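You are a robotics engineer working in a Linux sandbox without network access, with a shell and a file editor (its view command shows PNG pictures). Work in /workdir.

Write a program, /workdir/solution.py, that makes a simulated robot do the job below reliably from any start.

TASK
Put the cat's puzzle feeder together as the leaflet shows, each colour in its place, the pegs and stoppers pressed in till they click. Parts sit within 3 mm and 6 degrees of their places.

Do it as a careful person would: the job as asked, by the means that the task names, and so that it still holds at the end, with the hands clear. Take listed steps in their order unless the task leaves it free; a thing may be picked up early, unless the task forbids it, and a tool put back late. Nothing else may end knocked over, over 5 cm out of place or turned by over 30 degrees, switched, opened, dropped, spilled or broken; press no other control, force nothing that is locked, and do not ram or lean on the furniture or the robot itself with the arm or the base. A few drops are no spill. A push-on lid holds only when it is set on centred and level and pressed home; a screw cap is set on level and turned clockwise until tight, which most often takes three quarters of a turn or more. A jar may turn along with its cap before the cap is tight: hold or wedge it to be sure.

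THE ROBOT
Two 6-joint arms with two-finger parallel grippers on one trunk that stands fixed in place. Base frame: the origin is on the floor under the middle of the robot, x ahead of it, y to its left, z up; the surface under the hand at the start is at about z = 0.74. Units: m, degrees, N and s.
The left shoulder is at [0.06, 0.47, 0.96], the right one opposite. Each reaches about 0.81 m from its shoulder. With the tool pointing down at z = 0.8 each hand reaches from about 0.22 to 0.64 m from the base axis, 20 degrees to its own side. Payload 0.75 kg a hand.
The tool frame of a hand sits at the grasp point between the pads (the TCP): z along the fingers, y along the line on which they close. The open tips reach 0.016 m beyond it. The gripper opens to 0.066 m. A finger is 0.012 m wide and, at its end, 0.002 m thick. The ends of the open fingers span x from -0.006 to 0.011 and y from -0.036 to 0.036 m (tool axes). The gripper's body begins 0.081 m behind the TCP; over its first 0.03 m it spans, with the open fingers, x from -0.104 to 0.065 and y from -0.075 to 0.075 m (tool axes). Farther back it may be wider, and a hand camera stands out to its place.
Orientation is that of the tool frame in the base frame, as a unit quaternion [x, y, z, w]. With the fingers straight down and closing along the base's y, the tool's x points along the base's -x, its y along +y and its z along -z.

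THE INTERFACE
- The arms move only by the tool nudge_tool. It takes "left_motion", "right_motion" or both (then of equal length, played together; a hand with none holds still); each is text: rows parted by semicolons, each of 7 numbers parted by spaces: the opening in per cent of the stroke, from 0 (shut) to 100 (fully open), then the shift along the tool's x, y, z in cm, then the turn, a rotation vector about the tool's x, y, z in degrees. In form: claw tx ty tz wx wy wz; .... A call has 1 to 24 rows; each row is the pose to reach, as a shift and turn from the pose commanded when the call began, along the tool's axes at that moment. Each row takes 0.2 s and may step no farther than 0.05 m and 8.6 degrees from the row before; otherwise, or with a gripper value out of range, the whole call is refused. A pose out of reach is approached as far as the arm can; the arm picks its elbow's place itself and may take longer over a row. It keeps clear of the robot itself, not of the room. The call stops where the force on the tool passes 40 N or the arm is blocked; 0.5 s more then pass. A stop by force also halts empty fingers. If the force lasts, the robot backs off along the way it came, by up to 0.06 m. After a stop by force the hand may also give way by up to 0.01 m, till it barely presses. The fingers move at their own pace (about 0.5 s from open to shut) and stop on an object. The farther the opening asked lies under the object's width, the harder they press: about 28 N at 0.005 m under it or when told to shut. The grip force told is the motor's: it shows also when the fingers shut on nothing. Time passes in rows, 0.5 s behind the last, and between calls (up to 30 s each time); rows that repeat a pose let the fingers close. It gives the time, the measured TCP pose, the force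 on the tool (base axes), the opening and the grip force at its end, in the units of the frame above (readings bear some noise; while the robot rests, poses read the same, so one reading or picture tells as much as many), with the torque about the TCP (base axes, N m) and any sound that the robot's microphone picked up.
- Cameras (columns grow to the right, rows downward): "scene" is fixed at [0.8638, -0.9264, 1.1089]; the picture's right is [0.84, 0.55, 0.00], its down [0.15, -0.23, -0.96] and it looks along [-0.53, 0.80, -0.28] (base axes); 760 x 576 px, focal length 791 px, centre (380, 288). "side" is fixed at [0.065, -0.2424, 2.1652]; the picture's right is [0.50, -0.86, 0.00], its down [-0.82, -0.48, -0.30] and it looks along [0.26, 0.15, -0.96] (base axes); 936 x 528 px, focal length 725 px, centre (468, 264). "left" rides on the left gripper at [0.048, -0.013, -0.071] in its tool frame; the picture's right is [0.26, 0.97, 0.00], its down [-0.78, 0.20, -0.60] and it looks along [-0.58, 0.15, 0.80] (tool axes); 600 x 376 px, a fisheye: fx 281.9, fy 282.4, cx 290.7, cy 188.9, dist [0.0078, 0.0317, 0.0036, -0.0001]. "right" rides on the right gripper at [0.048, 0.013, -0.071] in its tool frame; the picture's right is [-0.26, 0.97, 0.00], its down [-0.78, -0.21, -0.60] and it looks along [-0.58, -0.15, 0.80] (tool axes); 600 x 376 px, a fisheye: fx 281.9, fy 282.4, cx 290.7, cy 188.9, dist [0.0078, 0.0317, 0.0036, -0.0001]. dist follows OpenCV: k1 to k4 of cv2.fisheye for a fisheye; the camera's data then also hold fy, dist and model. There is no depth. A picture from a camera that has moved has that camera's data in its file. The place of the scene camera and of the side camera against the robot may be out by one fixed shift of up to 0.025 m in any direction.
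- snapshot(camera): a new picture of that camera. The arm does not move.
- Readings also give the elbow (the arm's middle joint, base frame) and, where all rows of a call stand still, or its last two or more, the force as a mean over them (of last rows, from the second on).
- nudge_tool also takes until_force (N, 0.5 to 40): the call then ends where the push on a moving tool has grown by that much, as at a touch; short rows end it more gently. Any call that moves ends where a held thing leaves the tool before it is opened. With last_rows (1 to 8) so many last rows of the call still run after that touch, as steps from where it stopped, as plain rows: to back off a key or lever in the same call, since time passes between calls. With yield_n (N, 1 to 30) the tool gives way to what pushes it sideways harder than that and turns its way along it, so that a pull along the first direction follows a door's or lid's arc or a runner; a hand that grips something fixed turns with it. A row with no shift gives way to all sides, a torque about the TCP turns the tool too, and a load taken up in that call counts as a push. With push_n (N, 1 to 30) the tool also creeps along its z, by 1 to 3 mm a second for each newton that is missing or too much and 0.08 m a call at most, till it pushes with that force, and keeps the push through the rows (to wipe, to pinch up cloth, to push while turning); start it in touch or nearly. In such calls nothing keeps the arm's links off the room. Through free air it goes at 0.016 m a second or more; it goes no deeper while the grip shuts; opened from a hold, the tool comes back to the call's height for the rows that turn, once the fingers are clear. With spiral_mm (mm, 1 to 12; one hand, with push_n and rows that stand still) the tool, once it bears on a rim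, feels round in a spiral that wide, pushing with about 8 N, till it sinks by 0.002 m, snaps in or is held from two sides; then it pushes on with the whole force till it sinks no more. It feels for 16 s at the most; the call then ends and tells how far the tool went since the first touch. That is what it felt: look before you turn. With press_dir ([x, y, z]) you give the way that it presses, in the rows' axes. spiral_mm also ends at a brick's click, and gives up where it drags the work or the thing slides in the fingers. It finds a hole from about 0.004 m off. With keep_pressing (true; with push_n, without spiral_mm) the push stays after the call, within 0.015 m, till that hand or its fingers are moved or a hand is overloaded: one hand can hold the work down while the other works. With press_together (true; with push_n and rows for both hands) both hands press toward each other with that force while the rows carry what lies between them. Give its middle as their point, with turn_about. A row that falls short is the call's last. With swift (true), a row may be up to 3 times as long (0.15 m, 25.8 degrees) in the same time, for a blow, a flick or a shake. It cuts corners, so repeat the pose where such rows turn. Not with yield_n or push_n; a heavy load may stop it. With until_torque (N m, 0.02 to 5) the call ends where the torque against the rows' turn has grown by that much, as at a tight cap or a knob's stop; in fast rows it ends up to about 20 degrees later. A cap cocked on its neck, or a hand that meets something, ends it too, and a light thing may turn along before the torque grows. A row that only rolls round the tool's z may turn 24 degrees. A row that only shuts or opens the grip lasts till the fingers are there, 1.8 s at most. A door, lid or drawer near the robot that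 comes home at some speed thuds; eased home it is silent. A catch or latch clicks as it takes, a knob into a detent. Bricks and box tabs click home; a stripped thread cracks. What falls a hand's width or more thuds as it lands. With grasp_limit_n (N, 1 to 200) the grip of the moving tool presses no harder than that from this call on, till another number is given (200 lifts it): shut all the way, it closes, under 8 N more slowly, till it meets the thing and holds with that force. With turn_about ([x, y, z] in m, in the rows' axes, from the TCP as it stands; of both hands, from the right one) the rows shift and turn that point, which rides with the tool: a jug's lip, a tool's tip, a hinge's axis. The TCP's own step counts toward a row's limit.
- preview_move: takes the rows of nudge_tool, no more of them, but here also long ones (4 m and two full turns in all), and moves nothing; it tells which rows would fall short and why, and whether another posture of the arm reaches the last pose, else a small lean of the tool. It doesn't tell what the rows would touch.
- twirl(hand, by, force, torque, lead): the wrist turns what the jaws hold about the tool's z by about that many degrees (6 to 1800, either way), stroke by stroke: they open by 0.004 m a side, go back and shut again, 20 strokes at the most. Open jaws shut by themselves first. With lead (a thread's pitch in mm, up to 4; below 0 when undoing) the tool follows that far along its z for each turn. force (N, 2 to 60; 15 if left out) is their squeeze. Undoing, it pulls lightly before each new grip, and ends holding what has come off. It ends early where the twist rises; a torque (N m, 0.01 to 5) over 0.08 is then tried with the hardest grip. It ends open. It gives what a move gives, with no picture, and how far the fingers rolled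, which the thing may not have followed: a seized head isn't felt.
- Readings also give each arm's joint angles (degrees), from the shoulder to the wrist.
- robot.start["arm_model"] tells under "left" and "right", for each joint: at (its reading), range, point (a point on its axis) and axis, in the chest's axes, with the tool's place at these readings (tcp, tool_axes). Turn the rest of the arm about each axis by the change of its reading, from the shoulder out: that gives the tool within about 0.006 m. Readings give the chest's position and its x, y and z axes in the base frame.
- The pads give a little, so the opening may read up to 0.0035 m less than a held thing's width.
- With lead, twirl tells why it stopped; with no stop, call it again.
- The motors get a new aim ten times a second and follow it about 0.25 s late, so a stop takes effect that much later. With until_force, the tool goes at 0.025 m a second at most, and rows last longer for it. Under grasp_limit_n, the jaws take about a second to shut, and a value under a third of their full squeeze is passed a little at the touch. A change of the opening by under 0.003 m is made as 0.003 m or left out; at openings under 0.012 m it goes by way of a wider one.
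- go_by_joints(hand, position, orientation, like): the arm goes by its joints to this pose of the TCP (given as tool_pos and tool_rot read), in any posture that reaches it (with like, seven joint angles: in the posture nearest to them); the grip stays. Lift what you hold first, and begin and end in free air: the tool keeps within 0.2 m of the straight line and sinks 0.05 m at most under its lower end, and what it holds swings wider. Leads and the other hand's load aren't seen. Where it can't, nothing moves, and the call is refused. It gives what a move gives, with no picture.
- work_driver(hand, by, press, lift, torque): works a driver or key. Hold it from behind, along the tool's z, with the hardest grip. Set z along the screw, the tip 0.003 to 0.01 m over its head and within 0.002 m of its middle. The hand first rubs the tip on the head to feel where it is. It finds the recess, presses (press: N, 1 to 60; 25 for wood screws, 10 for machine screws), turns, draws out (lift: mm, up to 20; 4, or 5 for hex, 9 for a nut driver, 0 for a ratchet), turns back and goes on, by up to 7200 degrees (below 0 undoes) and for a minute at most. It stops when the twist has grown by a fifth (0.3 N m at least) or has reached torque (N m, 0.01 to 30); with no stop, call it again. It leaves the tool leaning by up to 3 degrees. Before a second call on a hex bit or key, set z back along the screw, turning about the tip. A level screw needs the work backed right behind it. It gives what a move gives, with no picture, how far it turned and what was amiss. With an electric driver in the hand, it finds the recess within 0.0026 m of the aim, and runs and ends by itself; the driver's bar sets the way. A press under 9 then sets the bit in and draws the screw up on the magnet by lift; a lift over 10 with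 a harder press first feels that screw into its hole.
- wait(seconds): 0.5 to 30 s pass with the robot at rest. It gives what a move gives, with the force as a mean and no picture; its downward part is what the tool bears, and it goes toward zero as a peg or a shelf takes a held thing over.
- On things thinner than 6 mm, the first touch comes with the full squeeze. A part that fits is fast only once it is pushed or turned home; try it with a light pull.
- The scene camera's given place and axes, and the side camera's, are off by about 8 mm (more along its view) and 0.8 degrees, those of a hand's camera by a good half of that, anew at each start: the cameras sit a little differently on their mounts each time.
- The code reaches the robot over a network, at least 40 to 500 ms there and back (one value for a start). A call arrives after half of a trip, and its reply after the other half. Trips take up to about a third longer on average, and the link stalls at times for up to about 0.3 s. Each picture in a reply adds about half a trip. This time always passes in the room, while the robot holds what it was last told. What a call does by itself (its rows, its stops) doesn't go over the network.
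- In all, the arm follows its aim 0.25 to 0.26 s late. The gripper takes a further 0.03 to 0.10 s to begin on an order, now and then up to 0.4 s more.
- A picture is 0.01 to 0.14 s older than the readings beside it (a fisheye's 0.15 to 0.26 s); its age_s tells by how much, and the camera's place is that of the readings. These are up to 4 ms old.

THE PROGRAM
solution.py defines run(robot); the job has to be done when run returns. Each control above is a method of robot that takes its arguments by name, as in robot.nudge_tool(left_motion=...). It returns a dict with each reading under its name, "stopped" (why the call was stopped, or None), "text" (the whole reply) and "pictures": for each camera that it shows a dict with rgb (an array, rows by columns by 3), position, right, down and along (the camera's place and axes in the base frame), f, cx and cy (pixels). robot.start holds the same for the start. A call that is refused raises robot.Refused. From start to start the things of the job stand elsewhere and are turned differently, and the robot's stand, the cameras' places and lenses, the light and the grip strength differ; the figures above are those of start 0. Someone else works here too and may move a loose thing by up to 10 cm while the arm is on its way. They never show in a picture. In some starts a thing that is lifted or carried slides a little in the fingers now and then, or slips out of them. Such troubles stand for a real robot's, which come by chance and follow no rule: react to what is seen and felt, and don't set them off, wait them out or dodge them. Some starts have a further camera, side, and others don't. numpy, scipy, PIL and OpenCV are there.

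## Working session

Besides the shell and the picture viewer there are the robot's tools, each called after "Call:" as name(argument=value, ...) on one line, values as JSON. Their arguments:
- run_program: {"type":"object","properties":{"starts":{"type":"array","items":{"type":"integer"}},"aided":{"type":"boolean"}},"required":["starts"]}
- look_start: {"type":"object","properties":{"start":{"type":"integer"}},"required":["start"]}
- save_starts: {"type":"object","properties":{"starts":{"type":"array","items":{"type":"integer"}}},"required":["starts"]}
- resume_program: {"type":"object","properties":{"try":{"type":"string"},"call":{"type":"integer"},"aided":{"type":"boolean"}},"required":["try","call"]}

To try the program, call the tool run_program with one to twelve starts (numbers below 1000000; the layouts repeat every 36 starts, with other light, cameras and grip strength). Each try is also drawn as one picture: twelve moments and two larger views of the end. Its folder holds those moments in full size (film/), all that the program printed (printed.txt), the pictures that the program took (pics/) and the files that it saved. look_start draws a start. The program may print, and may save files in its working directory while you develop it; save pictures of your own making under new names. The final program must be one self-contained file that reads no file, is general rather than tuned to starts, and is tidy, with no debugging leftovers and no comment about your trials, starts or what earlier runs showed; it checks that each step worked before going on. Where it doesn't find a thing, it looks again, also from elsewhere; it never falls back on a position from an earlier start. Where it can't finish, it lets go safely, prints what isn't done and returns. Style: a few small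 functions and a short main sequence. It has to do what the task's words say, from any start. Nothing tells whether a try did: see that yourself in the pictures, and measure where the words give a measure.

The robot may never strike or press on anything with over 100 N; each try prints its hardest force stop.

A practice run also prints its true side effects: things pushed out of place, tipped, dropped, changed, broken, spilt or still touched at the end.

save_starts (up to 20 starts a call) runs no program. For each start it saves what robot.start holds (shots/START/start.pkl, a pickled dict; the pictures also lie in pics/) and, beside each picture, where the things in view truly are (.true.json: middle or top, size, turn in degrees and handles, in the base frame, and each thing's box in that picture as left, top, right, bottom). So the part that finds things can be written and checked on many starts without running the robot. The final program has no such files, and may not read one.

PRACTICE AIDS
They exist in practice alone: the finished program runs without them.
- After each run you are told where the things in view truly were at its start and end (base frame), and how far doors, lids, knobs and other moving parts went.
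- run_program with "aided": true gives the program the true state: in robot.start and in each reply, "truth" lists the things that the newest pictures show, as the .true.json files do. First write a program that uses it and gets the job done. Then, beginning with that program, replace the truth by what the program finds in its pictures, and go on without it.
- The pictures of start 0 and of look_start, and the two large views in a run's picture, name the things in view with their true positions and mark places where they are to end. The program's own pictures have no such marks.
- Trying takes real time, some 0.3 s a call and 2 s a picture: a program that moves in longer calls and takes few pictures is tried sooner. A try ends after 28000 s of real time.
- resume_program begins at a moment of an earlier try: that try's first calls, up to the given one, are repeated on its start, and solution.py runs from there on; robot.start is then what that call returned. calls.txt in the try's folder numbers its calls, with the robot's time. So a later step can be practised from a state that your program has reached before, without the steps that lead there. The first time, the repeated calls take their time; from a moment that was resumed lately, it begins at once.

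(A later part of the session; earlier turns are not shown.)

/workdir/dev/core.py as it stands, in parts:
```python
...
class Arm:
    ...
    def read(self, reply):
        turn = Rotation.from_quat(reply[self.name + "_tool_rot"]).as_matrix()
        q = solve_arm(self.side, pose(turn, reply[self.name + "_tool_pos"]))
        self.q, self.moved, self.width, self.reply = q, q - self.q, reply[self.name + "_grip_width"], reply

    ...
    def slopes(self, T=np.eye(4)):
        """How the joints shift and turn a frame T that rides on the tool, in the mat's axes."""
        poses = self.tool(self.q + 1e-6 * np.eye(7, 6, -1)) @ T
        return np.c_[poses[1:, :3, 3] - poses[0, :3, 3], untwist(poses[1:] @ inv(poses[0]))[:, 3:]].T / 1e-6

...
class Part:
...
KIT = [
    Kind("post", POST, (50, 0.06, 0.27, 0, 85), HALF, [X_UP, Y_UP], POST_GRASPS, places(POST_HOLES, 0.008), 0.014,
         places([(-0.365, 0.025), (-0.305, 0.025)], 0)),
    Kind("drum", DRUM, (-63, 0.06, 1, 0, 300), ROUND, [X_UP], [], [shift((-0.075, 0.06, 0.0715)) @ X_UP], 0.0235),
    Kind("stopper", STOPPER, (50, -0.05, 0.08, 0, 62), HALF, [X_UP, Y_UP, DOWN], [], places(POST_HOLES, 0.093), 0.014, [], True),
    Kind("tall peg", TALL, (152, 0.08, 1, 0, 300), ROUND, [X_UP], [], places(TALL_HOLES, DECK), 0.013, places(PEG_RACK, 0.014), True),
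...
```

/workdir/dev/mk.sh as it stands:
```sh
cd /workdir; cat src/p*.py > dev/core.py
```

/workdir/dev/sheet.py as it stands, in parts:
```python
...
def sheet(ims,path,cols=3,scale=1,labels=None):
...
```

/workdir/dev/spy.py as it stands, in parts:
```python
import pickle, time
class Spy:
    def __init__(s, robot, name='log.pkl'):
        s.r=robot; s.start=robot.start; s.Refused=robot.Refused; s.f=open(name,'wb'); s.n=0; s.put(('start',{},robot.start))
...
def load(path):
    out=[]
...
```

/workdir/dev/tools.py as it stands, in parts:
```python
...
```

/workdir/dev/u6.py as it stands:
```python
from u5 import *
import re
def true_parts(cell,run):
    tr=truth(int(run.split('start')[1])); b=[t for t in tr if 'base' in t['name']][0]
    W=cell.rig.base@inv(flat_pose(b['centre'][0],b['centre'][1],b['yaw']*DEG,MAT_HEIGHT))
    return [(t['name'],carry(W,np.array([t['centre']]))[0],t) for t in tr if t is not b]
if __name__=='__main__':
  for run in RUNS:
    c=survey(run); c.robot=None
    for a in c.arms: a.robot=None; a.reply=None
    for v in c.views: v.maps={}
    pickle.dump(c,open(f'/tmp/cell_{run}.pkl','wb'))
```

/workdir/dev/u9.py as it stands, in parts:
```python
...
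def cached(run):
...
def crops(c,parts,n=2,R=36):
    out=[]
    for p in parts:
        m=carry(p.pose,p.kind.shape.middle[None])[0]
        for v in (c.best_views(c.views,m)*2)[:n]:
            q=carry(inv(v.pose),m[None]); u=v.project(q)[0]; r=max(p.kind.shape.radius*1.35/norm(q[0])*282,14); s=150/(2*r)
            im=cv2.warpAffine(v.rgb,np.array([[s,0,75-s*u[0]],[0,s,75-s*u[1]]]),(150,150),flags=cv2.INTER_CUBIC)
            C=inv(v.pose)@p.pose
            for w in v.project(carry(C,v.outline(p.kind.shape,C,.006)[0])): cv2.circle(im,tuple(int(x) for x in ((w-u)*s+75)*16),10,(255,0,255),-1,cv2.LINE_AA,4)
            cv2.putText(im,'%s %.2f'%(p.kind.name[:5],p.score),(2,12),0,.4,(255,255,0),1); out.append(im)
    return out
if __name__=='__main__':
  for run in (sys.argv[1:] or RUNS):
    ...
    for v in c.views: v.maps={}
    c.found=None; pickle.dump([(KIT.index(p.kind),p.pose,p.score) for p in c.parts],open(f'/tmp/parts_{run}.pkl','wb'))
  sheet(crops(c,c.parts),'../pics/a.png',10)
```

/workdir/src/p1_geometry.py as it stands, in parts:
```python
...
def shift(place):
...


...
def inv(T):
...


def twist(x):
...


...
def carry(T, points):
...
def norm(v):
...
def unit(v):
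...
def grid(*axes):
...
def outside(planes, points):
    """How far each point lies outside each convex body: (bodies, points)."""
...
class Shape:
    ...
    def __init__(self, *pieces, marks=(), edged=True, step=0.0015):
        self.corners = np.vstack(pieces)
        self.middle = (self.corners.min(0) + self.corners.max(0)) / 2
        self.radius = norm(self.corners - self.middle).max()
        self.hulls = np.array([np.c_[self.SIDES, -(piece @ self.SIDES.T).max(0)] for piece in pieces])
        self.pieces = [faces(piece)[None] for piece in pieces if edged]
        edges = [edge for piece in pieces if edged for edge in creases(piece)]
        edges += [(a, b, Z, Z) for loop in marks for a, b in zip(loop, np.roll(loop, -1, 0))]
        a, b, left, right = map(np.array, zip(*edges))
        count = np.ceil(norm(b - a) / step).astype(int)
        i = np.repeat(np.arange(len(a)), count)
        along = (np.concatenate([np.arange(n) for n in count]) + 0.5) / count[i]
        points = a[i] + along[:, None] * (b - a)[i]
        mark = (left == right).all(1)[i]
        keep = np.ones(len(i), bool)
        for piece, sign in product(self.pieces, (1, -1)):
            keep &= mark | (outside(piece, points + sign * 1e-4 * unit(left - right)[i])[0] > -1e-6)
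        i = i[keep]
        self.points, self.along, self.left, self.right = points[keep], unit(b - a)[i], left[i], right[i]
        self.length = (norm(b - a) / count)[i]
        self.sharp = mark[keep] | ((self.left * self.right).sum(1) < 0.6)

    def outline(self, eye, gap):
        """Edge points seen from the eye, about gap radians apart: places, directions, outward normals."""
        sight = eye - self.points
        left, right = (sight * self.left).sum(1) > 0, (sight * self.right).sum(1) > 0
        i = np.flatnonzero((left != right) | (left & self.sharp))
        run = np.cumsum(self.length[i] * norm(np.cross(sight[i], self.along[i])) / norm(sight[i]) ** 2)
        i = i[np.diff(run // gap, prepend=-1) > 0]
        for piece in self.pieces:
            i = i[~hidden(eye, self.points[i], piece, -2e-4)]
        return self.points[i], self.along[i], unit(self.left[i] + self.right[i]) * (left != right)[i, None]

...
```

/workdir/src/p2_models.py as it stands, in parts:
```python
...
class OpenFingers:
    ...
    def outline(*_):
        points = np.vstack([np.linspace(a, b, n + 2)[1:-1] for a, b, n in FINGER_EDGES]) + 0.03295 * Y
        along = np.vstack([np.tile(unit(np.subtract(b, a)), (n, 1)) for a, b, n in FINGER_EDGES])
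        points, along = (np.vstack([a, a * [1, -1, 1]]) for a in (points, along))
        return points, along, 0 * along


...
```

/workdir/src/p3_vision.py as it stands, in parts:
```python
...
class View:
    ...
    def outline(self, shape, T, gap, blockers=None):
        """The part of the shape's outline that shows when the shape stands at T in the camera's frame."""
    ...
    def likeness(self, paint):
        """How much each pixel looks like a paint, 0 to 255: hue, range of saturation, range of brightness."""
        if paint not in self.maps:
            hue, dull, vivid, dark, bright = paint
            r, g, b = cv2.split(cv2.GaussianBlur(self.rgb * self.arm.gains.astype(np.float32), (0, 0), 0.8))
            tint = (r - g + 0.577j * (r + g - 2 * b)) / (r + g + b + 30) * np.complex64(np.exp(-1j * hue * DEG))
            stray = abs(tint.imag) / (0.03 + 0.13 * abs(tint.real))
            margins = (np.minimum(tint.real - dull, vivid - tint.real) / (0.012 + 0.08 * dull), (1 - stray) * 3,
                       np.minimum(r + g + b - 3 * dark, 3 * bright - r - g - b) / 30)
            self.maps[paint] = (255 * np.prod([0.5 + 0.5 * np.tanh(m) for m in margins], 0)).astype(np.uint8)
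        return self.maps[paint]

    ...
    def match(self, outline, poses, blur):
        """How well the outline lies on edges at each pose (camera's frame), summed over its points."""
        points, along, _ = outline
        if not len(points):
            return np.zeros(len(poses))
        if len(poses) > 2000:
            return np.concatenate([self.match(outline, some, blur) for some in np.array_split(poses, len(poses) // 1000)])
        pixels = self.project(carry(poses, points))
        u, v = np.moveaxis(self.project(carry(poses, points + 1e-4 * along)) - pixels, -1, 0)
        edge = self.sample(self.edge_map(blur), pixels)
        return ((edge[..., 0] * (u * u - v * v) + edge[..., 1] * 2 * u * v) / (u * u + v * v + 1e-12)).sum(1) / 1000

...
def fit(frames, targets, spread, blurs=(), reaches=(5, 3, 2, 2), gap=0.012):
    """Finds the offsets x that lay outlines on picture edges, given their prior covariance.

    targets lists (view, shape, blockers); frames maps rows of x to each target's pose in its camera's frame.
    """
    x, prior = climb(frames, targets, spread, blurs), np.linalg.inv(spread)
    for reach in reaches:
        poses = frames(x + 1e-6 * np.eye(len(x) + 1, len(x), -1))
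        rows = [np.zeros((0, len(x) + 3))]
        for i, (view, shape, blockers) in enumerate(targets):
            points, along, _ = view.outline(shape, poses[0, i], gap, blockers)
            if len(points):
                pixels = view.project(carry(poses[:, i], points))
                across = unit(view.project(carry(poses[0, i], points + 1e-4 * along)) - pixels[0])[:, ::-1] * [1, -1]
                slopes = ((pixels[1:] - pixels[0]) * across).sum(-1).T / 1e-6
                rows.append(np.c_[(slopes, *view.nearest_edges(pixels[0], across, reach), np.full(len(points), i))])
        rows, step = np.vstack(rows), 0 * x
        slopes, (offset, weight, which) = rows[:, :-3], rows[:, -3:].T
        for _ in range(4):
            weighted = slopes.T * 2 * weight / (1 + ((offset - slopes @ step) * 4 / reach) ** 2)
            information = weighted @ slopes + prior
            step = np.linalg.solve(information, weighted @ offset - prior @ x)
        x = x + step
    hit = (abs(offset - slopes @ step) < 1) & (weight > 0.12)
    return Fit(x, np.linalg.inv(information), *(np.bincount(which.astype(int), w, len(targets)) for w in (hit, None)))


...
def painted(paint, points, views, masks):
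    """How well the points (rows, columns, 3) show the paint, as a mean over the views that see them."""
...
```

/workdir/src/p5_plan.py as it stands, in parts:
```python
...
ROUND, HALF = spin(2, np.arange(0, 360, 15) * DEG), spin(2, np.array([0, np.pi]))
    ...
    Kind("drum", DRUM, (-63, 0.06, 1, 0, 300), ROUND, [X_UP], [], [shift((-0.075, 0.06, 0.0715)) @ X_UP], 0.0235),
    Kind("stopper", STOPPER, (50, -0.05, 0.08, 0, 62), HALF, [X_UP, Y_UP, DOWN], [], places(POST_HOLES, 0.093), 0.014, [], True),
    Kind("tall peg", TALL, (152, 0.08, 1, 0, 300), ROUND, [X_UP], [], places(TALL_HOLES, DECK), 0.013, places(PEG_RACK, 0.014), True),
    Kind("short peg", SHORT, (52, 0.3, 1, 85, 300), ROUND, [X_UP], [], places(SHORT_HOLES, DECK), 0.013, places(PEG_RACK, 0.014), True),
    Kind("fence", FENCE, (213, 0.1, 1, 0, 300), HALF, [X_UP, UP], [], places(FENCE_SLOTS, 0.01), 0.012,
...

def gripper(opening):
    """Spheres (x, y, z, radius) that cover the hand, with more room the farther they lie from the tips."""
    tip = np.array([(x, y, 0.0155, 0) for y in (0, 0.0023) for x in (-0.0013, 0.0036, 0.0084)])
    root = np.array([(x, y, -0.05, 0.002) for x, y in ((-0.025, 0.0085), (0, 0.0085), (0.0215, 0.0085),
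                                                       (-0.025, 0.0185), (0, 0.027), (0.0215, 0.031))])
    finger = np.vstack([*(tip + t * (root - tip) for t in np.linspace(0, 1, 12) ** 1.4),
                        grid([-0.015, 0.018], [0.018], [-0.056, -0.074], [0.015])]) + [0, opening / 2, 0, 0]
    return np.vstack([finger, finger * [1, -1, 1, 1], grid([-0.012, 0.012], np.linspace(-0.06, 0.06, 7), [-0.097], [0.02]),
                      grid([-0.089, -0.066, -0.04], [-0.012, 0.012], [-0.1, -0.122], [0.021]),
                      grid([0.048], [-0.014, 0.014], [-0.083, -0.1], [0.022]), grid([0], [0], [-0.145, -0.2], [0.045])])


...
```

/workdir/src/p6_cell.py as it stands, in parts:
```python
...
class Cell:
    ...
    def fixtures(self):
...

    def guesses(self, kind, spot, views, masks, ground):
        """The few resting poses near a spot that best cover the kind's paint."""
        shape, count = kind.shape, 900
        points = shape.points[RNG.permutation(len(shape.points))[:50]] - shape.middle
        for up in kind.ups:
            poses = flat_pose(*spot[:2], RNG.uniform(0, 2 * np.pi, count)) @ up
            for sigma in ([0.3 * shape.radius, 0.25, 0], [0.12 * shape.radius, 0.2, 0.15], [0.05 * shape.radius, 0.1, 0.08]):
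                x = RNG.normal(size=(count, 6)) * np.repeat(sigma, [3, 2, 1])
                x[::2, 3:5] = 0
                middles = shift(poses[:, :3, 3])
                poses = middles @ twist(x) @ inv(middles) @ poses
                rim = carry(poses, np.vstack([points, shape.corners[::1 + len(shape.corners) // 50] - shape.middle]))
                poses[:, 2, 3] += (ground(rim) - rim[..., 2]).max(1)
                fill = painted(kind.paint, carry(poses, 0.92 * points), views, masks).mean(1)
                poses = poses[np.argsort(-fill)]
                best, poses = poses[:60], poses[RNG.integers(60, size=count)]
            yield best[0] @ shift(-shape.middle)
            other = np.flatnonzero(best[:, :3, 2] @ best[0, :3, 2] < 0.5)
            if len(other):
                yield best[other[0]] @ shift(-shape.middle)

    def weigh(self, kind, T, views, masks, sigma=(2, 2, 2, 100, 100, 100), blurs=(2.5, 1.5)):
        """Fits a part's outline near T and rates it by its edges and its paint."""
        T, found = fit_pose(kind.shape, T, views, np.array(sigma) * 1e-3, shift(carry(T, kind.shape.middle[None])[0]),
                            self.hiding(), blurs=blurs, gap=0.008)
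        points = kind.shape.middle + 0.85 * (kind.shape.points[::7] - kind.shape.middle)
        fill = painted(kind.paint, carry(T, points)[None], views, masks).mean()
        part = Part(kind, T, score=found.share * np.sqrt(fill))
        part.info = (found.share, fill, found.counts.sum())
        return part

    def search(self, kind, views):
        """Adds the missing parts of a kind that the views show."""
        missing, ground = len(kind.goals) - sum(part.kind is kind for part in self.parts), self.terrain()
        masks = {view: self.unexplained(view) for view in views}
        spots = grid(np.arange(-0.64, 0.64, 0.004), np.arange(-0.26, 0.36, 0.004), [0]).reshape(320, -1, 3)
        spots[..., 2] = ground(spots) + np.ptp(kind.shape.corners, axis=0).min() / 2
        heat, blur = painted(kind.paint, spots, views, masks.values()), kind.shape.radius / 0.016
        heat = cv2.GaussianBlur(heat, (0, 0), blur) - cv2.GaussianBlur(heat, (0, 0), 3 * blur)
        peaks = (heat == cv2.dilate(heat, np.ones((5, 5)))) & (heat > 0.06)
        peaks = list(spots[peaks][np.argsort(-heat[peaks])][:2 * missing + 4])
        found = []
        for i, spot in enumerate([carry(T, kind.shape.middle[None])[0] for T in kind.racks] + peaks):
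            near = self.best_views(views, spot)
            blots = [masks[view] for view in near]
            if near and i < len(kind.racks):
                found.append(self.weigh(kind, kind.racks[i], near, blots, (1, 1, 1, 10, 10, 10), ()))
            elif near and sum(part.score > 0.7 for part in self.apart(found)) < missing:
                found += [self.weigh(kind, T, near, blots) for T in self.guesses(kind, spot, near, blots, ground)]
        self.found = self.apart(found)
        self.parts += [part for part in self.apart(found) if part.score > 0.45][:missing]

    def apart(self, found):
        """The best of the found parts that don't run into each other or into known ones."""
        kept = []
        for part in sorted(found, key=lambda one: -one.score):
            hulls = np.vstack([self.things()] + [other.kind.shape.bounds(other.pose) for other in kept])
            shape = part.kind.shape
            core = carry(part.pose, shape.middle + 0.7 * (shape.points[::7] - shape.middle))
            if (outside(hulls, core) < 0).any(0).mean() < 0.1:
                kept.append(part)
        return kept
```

View /workdir/pics/a.png

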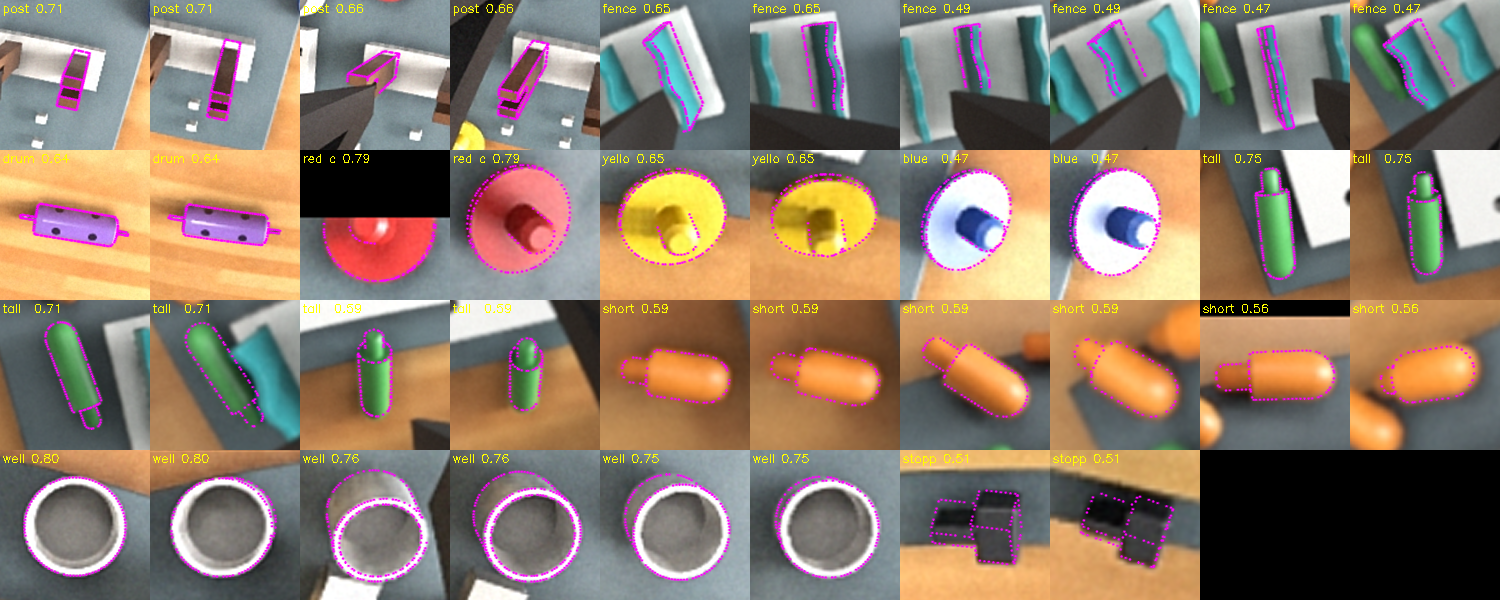

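```bash
cd /workdir; python - <<'E'
p='src/p1_geometry.py'; s=open(p).read()
s=s.replace('''        self.sharp = mark[keep] | ((self.left * self.right).sum(1) < 0.6)
''','''        self.mark = mark[keep]
        self.sharp = self.mark | ((self.left * self.right).sum(1) < 0.6)
''')
s=s.replace("places, directions, outward normals.","places, directions and how plain they should be.")
s=s.replace("unit(self.left[i] + self.right[i]) * (left != right)[i, None]","np.where((left != right) | self.mark, 1, 0.3)[i]")
open(p,'w').write(s)
p='src/p2_models.py'; s=open(p).read()
s=s.replace("return points, along, 0 * along","return points, along, np.ones(len(points))")
open(p,'w').write(s)
p='src/p3_vision.py'; s=open(p).read()
s=s.replace('''        points, along, _ = outline
''','''        points, along, plain = outline
''').replace("/ (u * u + v * v + 1e-12)).sum(1) / 1000","/ (u * u + v * v + 1e-12)) @ plain / 1000")
s=s.replace("rows = [np.zeros((0, len(x) + 3))]","rows = [np.zeros((0, len(x) + 4))]").replace("points, along, _ = view.outline(shape, poses[0, i], gap, blockers)","points, along, plain = view.outline(shape, poses[0, i], gap, blockers)")
s=s.replace("across, reach), np.full(len(points), i))])","across, reach), plain, np.full(len(points), i))])")
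s=s.replace("slopes, (offset, weight, which) = rows[:, :-3], rows[:, -3:].T","slopes, (offset, weight, plain, which) = rows[:, :-4], rows[:, -4:].T")
s=s.replace("weighted = slopes.T * 2 * weight /","weighted = slopes.T * 2 * weight * plain /").replace("for w in (hit, None)))","for w in (hit * plain, plain)))")
open(p,'w').write(s)
p='src/p6_cell.py'; s=open(p).read()
s=s.replace('''        points = kind.shape.middle + 0.85 * (kind.shape.points[::7] - kind.shape.middle)
        fill = painted(kind.paint, carry(T, points)[None], views, masks).mean()
''','''        points = carry(T, kind.shape.middle + 0.85 * (kind.shape.points[::7] - kind.shape.middle))
        fill = np.average(painted(kind.paint, points[None], views, masks)[0], weights=1e-3 + (outside(self.fixtures(), points) > 0).all(0))
''')
open(p,'w').write(s)
E
sh dev/mk.sh; cd dev; export OMP_NUM_THREADS=1 OPENBLAS_NUM_THREADS=1; R=$(ls ../runs | grep -E '00[67]_'); python u9.py $(echo "$R" | head -9) > /tmp/o1 & python u9.py $(echo "$R" | tail -9) > /tmp/o2; wait; cat /tmp/o1 /tmp/o2
cat > v1.py <<'E'
from u9 import *
out=[]
for run in RUNS:
    c=cached(run); P=[Part(KIT[i],T,score=s) for i,T,s in pickle.load(open(f'/tmp/parts_{run}.pkl','rb'))]
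    o=crops(c,[p for p in P if p.kind.name==sys.argv[1]])
    for im in o: cv2.putText(im,run[9:],(2,145),0,.4,(255,255,0),1)
    out+=o
sheet(out,'../pics/a.png',12)
E
python v1.py stopper
```

```text
start36 7s  po59,54(19) fe76,75,74 dr72 re74 ye76 bl68(11) ta79,78,77(1) sh70,66,52(0) we75,74,63(40) st46?(28) err 10
start37 7s  po72,68(38) fe82,80,74 dr?(41) re81 ye64(14) bl71 ta83,73,68(7) sh62,61?(38) we79,63,60(37) st59?(34) err 1000
start39 7s  po54,45(29) fe76,71,69(42) dr64 re60 ye66(10) bl70 ta83,75,69(4) sh65,55?(39) we69,61?(42) st??(31) err 212
start41 5s  po80,71 fe79,78,78 dr71 re79 ye76 bl72 ta81,70,61(0) sh63,62,49(1) we78,78,76(19) st61?(44) err 3
start51 7s  po68,64(29) fe75,73,67(41) dr73 re76 ye74 bl58 ta85,73,66(2) sh70,57?(40) we69,68,62(33) st??(30) err 86
start52 5s  po78,69(26) fe82,79,77 dr76 re76 ye78 bl78 ta80,78,67(0) sh67,57,55(10) we81,80,79(26) st54?(36) err 3
start56 6s  po70,53(33) fe78,77,72 dr63 re77 ye79 bl62 ta75,73,70(4) sh59,53?(33) we69,67,57(40) st??(29) err 119
start58 8s  po64,59(18) fe58,57,54(37) dr65 re60 ye65(15) bl65 ta81,71,47(0) sh55??(42) we58??(44) st66,63(27) err 101
start60 6s  po75,63(16) fe78,75,71 dr47 re71 ye80 bl67 ta71,70,68(1) sh73,71,56(2) we78,73,70(39) st46?(36) err 22
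start64 8s  po70,57(30) fe77,76,64(41) dr?(34) re73 ye52(17) bl71 ta73,72,70(5) sh56,46?(31) we74,62,53(44) st52?(30) err 1000
start66 6s  po65,58(22) fe73,72,72 dr63 re76 ye79 bl76 ta76,75,52(5) sh68,58,48(6) we78,75,74(31) st??(42) err 6
start71 7s  po65,59(31) fe78,74,70 dr57 re72 ye68(17) bl53 ta83,78,74(0) sh???(39) we81,69,66(36) st49?(37) err 144
start100 8s  po67,62(32) fe82,78,77 dr60 re83 ye56(18) bl77 ta85,83,81(2) sh75,66?(28) we72,54?(41) st55?(27) err 264
start72 7s  po75,68(35) fe81,80,80 dr73 re79 ye77 bl77 ta88,84,82(5) sh72,67,61(8) we81,75?(40) st??(44) err 180
start73 7s  po75,74 fe73,71,68(34) dr65 re80 ye85 bl80 ta86,78,62(8) sh69,57?(38) we79,73?(35) st??(43) err 174
start75 5s  po80,75 fe81,79,79 dr73 re85 ye77 bl79 ta78,74,72(1) sh61,59,52(0) we83,80,79(44) st46?(35) err 5
start80 7s  po68,67(21) fe81,80,79 dr69 re51(3) ye82 bl63 ta84,82,78(4) sh68,61,49(0) we83,78,60(37) st47?(42) err 8
start96 6s  po76,69(39) fe73,72,70 dr46 re81 ye64(21) bl45(13) ta74,70,56(13) sh60??(42) we81,78,74(41) st54?(33) err 77
```

View /workdir/pics/a.png

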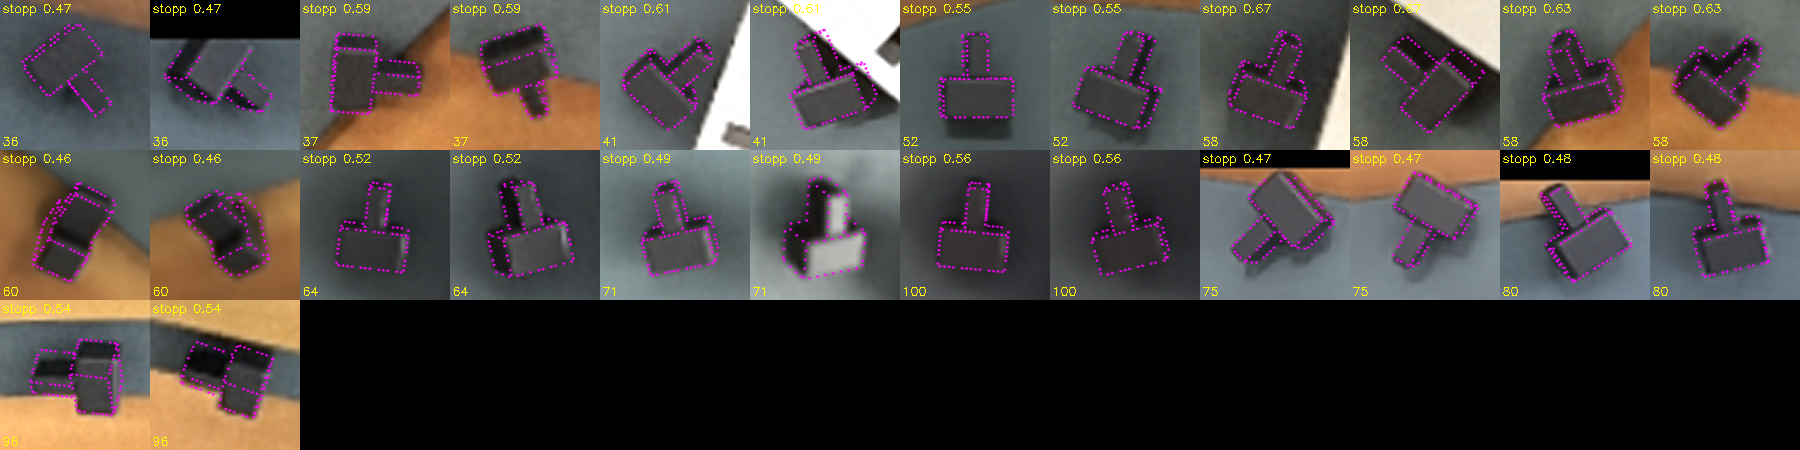

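```bash
cd /workdir/dev; python - <<'E'
s=open('u9.py').read()
s=s.replace("cv2.putText(im,'%s %.2f'%(p.kind.name[:5],p.score),(2,12),0,.4,(255,255,0),1)","cv2.putText(im,'%s %.2f'%(p.kind.name[:5],p.score)+(' e%.2f f%.2f'%p.info[:2] if hasattr(p,'info') else ''),(2,12),0,.36,(255,255,0),1)")
s=s.replace("    err=[","        for im in crops(c,c.found[len(P):len(kind.goals)]+[p for p in P if p.score<LOW]): cv2.putText(im,run[9:],(2,145),0,.4,(255,255,0),1); MISS.append(im)\n    err=[")
s=s.replace("  sheet(crops(c,c.parts),'../pics/a.png',10)","  pickle.dump(MISS,open('/tmp/miss_%s.pkl'%sys.argv[1],'wb'))").replace("if __name__","MISS=[]; LOW=0\nif __name__")
open('u9.py','w').write(s)
E
cat > det.sh <<'E'
cd /workdir; sh dev/mk.sh; cd dev; export OMP_NUM_THREADS=1 OPENBLAS_NUM_THREADS=1; rm -f /tmp/miss_*; R=$(ls ../runs | grep -E '00[67]_'); python u9.py $(echo "$R" | head -9) > /tmp/o1 & python u9.py $(echo "$R" | tail -9) > /tmp/o2; wait; [ "$1" = q ] || cat /tmp/o1 /tmp/o2; cat /tmp/o1 /tmp/o2 | grep -o '?' | wc -l
python -c "
from tools import *
import pickle
sheet(sum([pickle.load(open(f,'rb')) for f in sorted(glob.glob('/tmp/miss_*'))],[]),'../pics/a.png',12)"
E
sh det.sh q
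```

```text
45
```

View /workdir/pics/a.png

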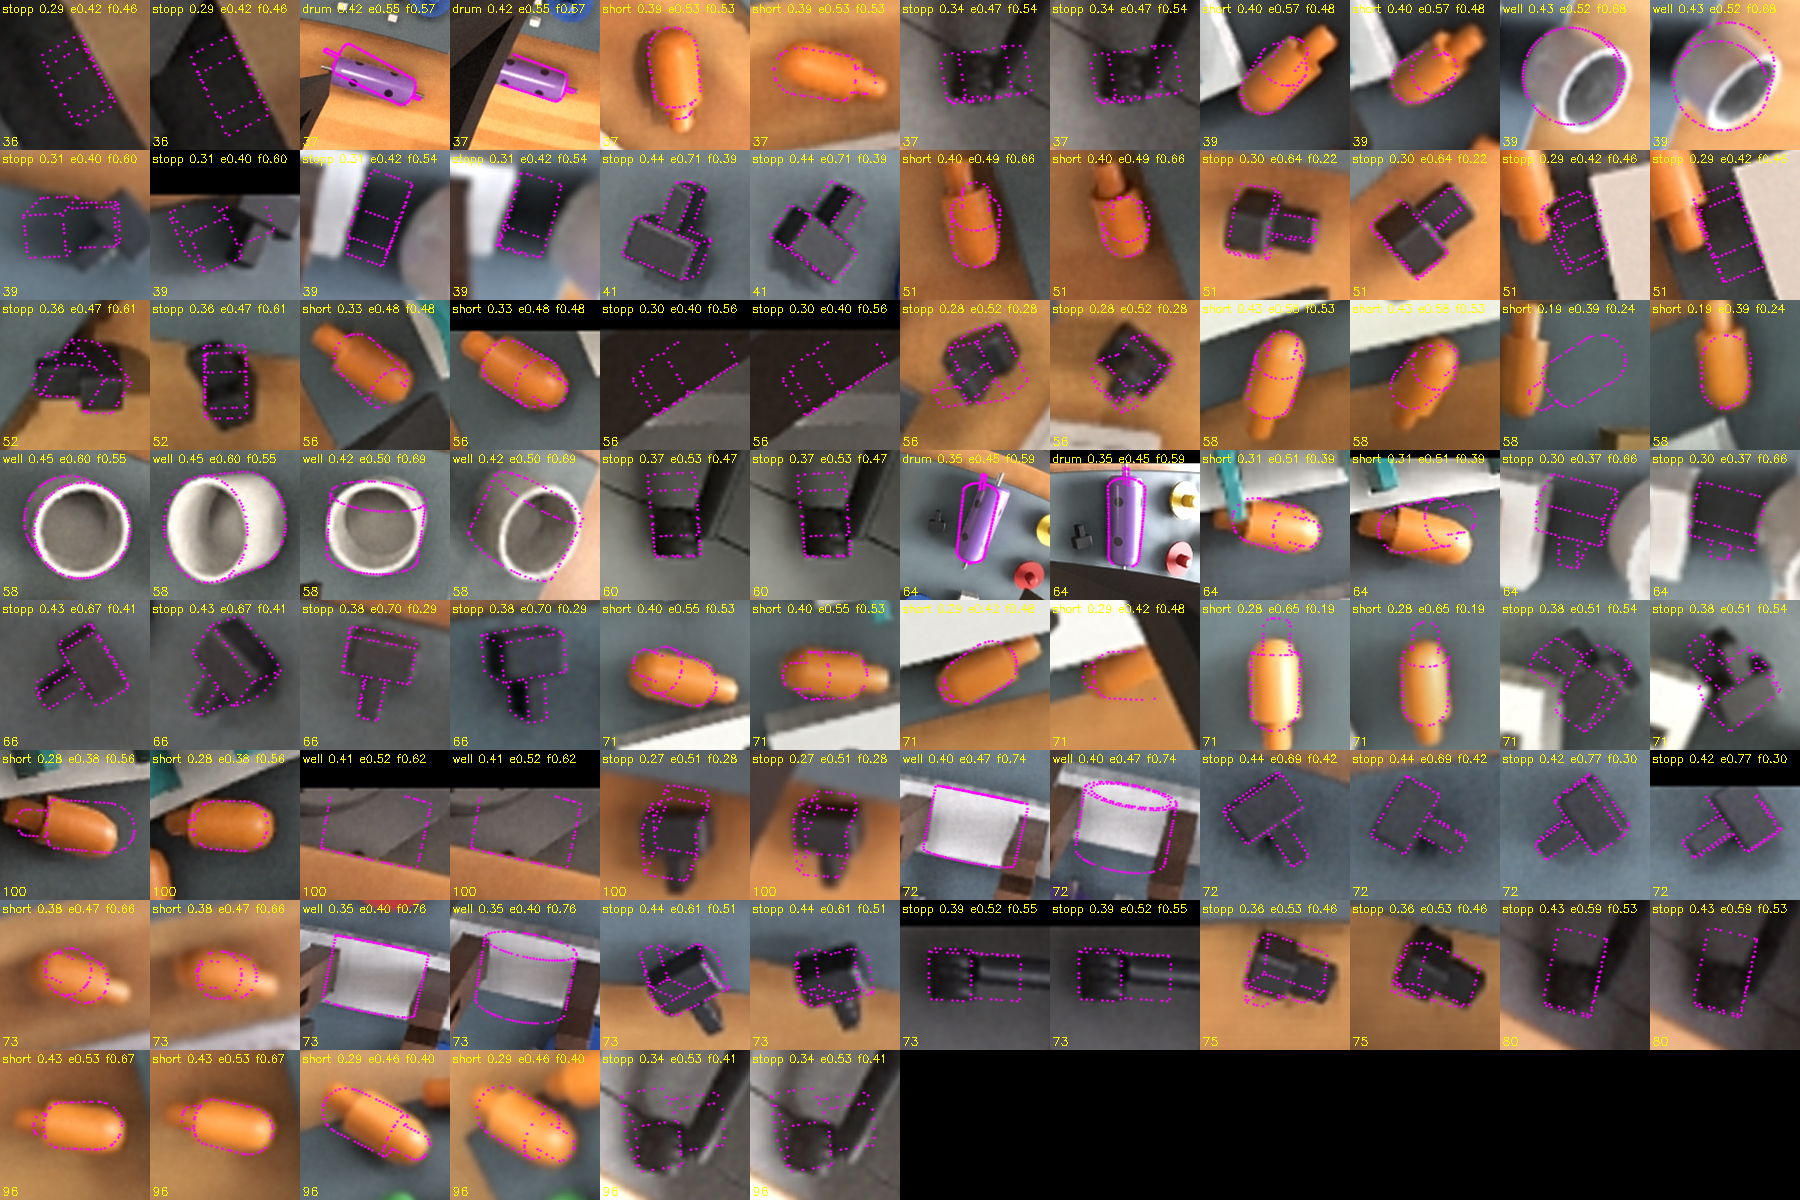

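```bash
cd /workdir; python - <<'E'
p='src/p6_cell.py'; s=open(p).read()
a=s.index('    def guesses('); b=s.index('    def weigh(')
s=s[:a]+'''    def guesses(self, kind, spot, views, masks, ground):
        """The few resting poses near a spot that best cover the kind's paint and meet edges."""
        shape, square = kind.shape, grid(np.arange(-2, 3), np.arange(-2, 3), [0])
        poses = shift(spot + 0.17 * shape.radius * square) @ rests(kind)[:, None] @ shift(-shape.middle)
        rim = carry(poses, shape.samples)
        poses[..., 2, 3] += (ground(rim) - rim[..., 2]).max(-1)
        inner = carry(poses, shape.middle + 0.9 * (shape.samples - shape.middle))
        fill = np.array([painted(kind.paint, some, views, masks) for some in inner.reshape(5, -1, len(shape.samples))]).mean(-1)
        fill, ranked = fill.reshape(poses.shape[:2]), []
        for i in np.argsort(-fill.max(1))[:40]:
            near, edges, count = shift(0.0015 * square) @ poses[i, fill[i].argmax()], 0, 10
            for view, camera in ((view, inv(view.pose)) for view in views[:3]):
                outline = view.outline(shape, camera @ near[12], 0.015)
                edges, count = edges + view.match(outline, camera @ near, 1.5), count + outline[2].sum()
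            ranked.append((edges.max() / count * np.sqrt(fill[i].max()), near[edges.argmax()]))
        return [T for _, T in sorted(ranked, key=lambda one: -one[0])[:3]]

'''+s[b:]
s=s.replace("points = carry(T, kind.shape.middle + 0.85 * (kind.shape.points[::7] - kind.shape.middle))","points = carry(T, kind.shape.middle + 0.85 * (kind.shape.samples - kind.shape.middle))")
s=s.replace("0.7 * (shape.points[::7] - shape.middle)","0.7 * (shape.samples - shape.middle)")
s=s.replace("spots = grid(np.arange(-0.64, 0.64, 0.004), np.arange(-0.26, 0.36, 0.004), [0]).reshape(320, -1, 3)","spots = carry(self.rig.robot, grid(np.arange(0.22, 0.82, 0.004), np.linspace(-0.64, 0.64, 320), [0])).reshape(-1, 320, 3)")
s=s.replace("heat = cv2.GaussianBlur(heat, (0, 0), blur) - cv2.GaussianBlur(heat, (0, 0), 3 * blur)","heat = cv2.GaussianBlur(heat, (0, 0), blur) - 1.3 * cv2.GaussianBlur(heat, (0, 0), 3 * blur)").replace("(heat > 0.06)","(heat > 0.04)")
s=s.replace("part.score > 0.7 for","part.score > 0.62 for")
open(p,'w').write(s)
p='src/p1_geometry.py'; s=open(p).read()
s=s.replace('''        self.mark = mark[keep]
''','''        self.mark, picks = mark[keep], [0]
        for _ in range(39):
            picks.append(norm(self.points[:, None] - self.points[picks]).min(1).argmax())
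        self.samples = self.points[picks]
''')
open(p,'w').write(s)
p='src/p5_plan.py'; s=open(p).read()
s=s.replace('''def gripper(''','''def rests(kind):
    """The ways in which a kind may lie, flat or leaning, without those that look alike."""
    leans = twist(np.c_[np.zeros((5, 3)), [0, 0.4, -0.4, 0, 0], [0, 0, 0, 0.4, -0.4], np.zeros(5)])
    poses = (ROUND[:, None, None] @ leans[:, None] @ np.array(kind.ups)).reshape(-1, 4, 4)
    sides = (poses[:, None] @ kind.turns)[..., :3, 0]
    looks = np.c_[poses[:, :3, 2], np.einsum("nki,nkj->nij", sides, sides).reshape(-1, 9) / len(kind.turns)]
    return poses[np.unique((looks * 9.7).round(), axis=0, return_index=True)[1]]


def gripper(''')
s=s.replace("(50, -0.05, 0.08, 0, 62)","(25, -0.035, 0.08, 0, 90)").replace("(52, 0.3, 1, 85, 300)","(52, 0.27, 1, 85, 300)")
open(p,'w').write(s)
p='src/p3_vision.py'; s=open(p).read()
s=s.replace("(0.012 + 0.08 * dull)","(0.02 + 0.15 * dull)")
open(p,'w').write(s)
E
sh dev/det.sh
```

```text
0Traceback (most recent call last):
Traceback (most recent call last):
  File "/workdir/dev/u9.py", line 22, in <module>
    c.search(kind,c.views); P=[p for p in c.parts if p.kind is kind]
    ~~~~~~~~^^^^^^^^^^^^^^
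  File "/workdir/dev/core.py", line 910, in search
    found += [self.weigh(kind, T, near, blots) for T in self.guesses(kind, spot, near, blots, ground)]
                                                        ~~~~~~~~~~~~^^^^^^^^^^^^^^^^^^^^^^^^^^^^^^^^^
  File "/workdir/dev/core.py", line 873, in guesses
    fill = np.array([painted(kind.paint, some, views, masks) for some in inner.reshape(5, -1, len(shape.samples))]).mean(-1)
                     ~~~~~~~^^^^^^^^^^^^^^^^^^^^^^^^^^^^^^^^
  File "/workdir/dev/core.py", line 433, in painted
    local = carry(inv(view.pose).astype(np.float32), points.astype(np.float32))
  File "/workdir/dev/core.py", line 70, in carry
    return points @ np.swapaxes(T[..., :3, :3], -1, -2) + T[..., None, :3, 3]
           ~~~~~~~^~~~~~~~~~~~~~~~~~~~~~~~~~~~~~~~~~~~~
ValueError: matmul: Input operand 1 has a mismatch in its core dimension 0, with gufunc signature (n?,k),(k,m?)->(n?,m?) (size 3 is different from 40)
  File "/workdir/dev/u9.py", line 22, in <module>
    c.search(kind,c.views); P=[p for p in c.parts if p.kind is kind]
    ~~~~~~~~^^^^^^^^^^^^^^
  File "/workdir/dev/core.py", line 910, in search
    found += [self.weigh(kind, T, near, blots) for T in self.guesses(kind, spot, near, blots, ground)]
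                                                        ~~~~~~~~~~~~^^^^^^^^^^^^^^^^^^^^^^^^^^^^^^^^^
  File "/workdir/dev/core.py", line 873, in guesses
    fill = np.array([painted(kind.paint, some, views, masks) for some in inner.reshape(5, -1, len(shape.samples))]).mean(-1)
                     ~~~~~~~^^^^^^^^^^^^^^^^^^^^^^^^^^^^^^^^
  File "/workdir/dev/core.py", line 433, in painted
    local = carry(inv(view.pose).astype(np.float32), points.astype(np.float32))
  File "/workdir/dev/core.py", line 70, in carry
    return points @ np.swapaxes(T[..., :3, :3], -1, -2) + T[..., None, :3, 3]
           ~~~~~~~^~~~~~~~~~~~~~~~~~~~~~~~~~~~~~~~~~~~~
ValueError: matmul: Input operand 1 has a mismatch in its core dimension 0, with gufunc signature (n?,k),(k,m?)->(n?,m?) (size 3 is different from 40)
Traceback (most recent call last):
  File "<string>", line 4, in <module>
    sheet(sum([pickle.load(open(f,'rb')) for f in sorted(glob.glob('/tmp/miss_*'))],[]),'../pics/a.png',12)
    ~~~~~^^^^^^^^^^^^^^^^^^^^^^^^^^^^^^^^^^^^^^^^^^^^^^^^^^^^^^^^^^^^^^^^^^^^^^^^^^^^^^^^^^^^^^^^^^^^^^^^^^
  File "/workdir/dev/sheet.py", line 4, in sheet
    H=max(i.shape[0] for i in ims);W=max(i.shape[1] for i in ims)
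ValueError: max() iterable argument is empty
```

View /workdir/pics/a.png

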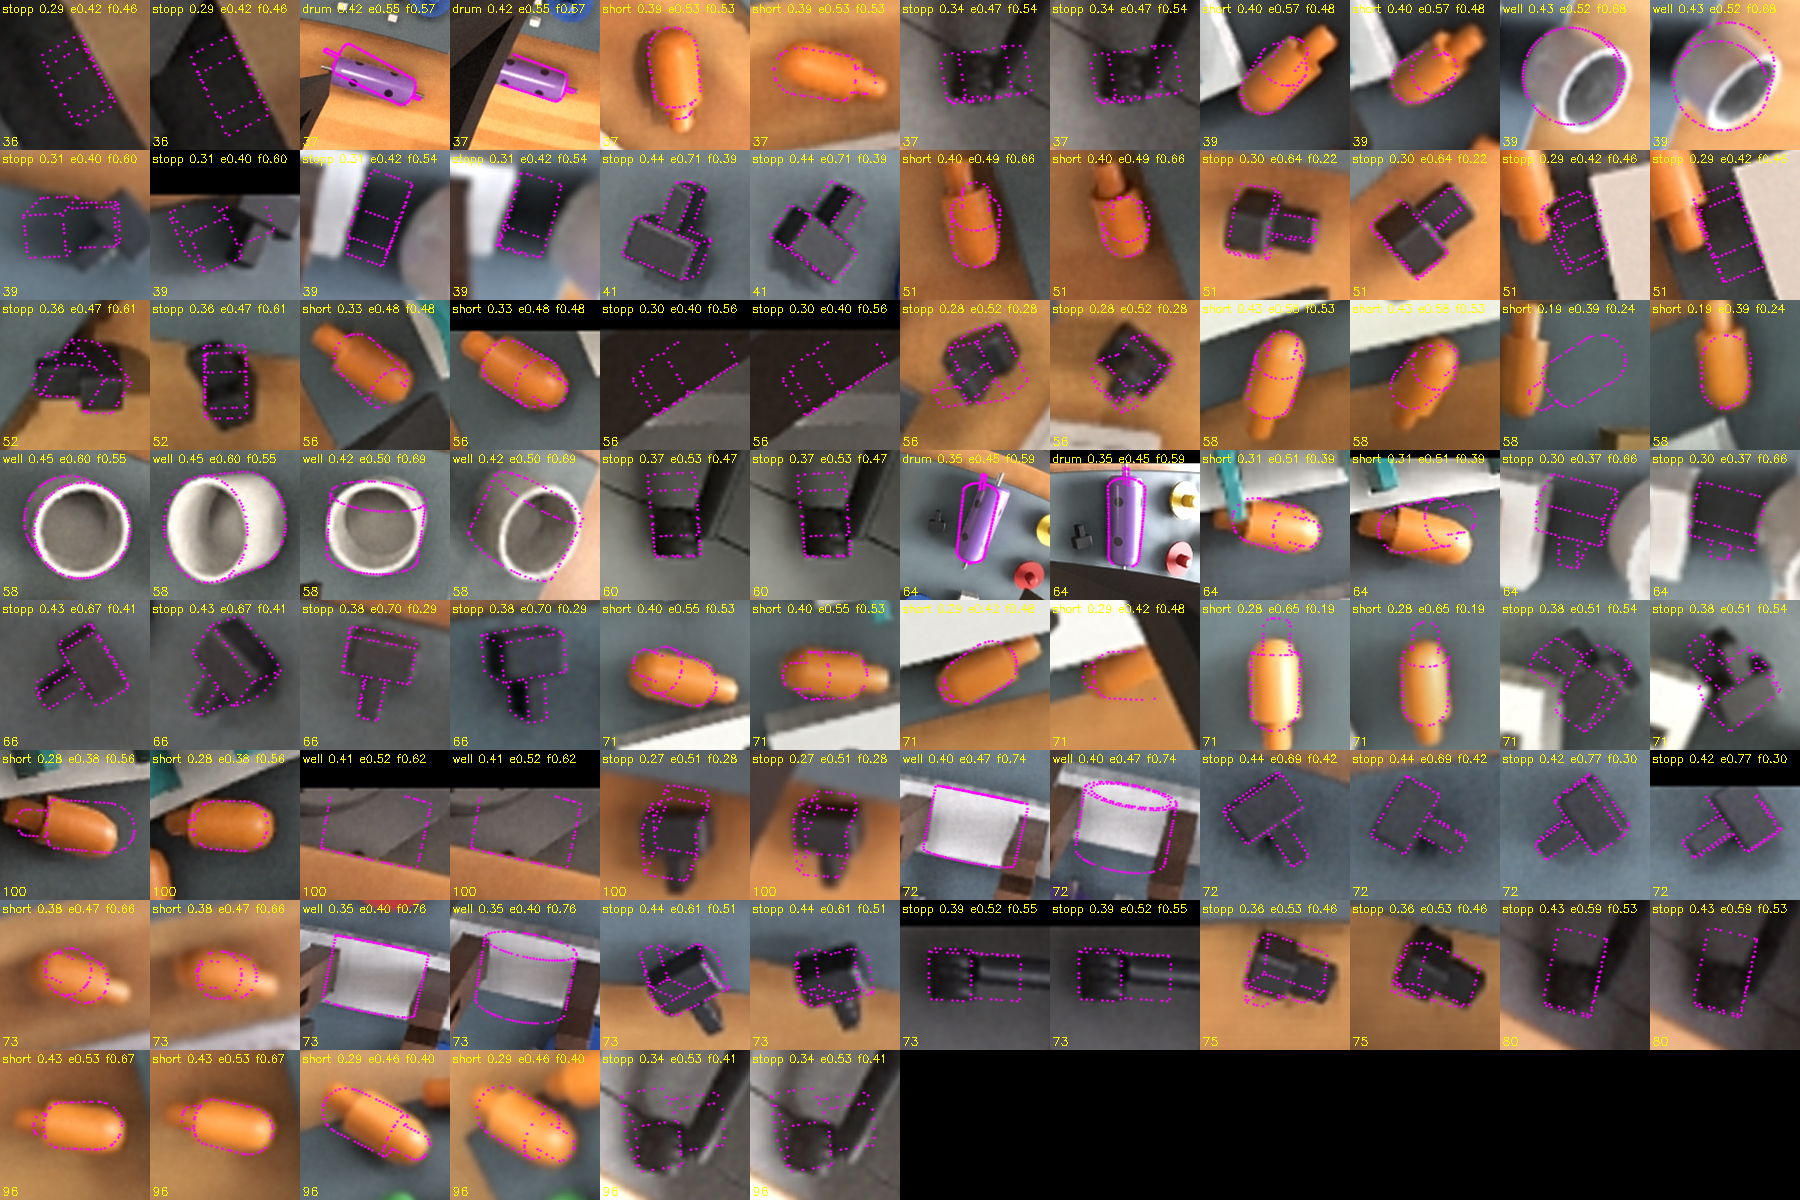

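```bash
cd /workdir; python - <<'E'
p='src/p6_cell.py'; s=open(p).read()
s=s.replace('''        fill = np.array([painted(kind.paint, some, views, masks) for some in inner.reshape(5, -1, len(shape.samples))]).mean(-1)
        fill, ranked = fill.reshape(poses.shape[:2]), []
''','''        fill, ranked = painted(kind.paint, inner.reshape(len(poses), -1, 3), views, masks).reshape(inner.shape[:3]).mean(-1), []
''')
open(p,'w').write(s)
E
sh dev/det.sh 2>&1 | tail -22
```

```text
start36 7s  po60,53(17) fe74,74,73 dr72 re76 ye77 bl71 ta78,77,76(1) sh75,73,56(13) we75,71,64(32) st??(41) err 5
start37 6s  po72,66 fe81,78,73 dr70 re81 ye63 bl72 ta83,73,67(5) sh65,65,58(16) we64,62?(36) st60,46(28) err 174
start39 7s  po53,46(21) fe75,71,69 dr67 re60 ye66 bl62 ta83,75,66(3) sh69,63,58(12) we59,45?(42) st55?(41) err 101
start41 5s  po79,70 fe77,77,77 dr72 re78 ye76 bl74 ta81,77,71(1) sh69,68,53(9) we77,77,73(32) st54,46(24) err 4
start51 5s  po65,63 fe73,70,65 dr73 re78 ye76 bl60 ta85,75,69(3) sh71,68,64(1) we69,65,62(21) st61?(39) err 3
start52 5s  po77,68 fe80,78,75 dr75 re76 ye80 bl80 ta80,74,68(0) sh67,59,58(13) we80,78,77(24) st67,62 err 3
start56 7s  po70,54(27) fe77,77,72 dr63 re80 ye79 bl62 ta79,73,73(3) sh69,69,61(16) we66,65,62(14) st52?(32) err 5
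start58 8s  po64,57(29) fe58,58,54(27) dr73 re62 ye65 bl67 ta82,71,50(6) sh62,61?(22) we62,57?(34) st65,63(27) err 59
start60 6s  po76,62 fe77,74,70 dr68 re72 ye81 bl70 ta72,71,69(1) sh79,75,61(12) we76,74,69(36) st55?(38) err 3
start64 8s  po71,55(26) fe77,75,64 dr65 re72 ye52(30) bl70 ta72,69,66(5) sh59,58,50(18) we63,54,53(36) st54?(44) err 262
start66 7s  po62,57(20) fe72,72,70 dr65 re78 ye74 bl77 ta78,77,69(0) sh73,68,54(14) we73,72?(31) st53,52(22) err 81
start71 8s  po65,58(14) fe78,73,69 dr59 re72 ye67 bl53 ta83,80,73(0) sh72,49,48(15) we69,67,62(34) st62,58(21) err 3
start100 7s  po65,61(32) fe81,77,76 dr60 re83 ye69 bl78 ta87,83,83(2) sh77,75,73(0) we61,56?(41) st56,50(33) err 278
start72 6s  po73,67 fe80,80,79 dr77 re80 ye77 bl76 ta89,84,82(4) sh78,77,67(0) we80??(37) st57,53(22) err 261
start73 7s  po74,71 fe73,71,67 dr71 re80 ye85 bl79 ta86,78,62(0) sh74,60?(43) we78,71?(41) st58?(33) err 174
start75 6s  po79,73 fe80,78,78 dr73 re85 ye78 bl80 ta78,77,71(1) sh73,66,64(0) we80,78?(43) st63,60(33) err 213
start80 6s  po66,65 fe80,79,79 dr67 re51(7) ye82 bl62 ta85,82,76(3) sh78,68,65(0) we75,70?(35) st55,45(19) err 119
start96 5s  po74,67 fe73,72,70 dr67 re80 ye64 bl47(12) ta74,72,69(2) sh73,69,69(0) we80,76,72(45) st47,47(32) err 3
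20
```

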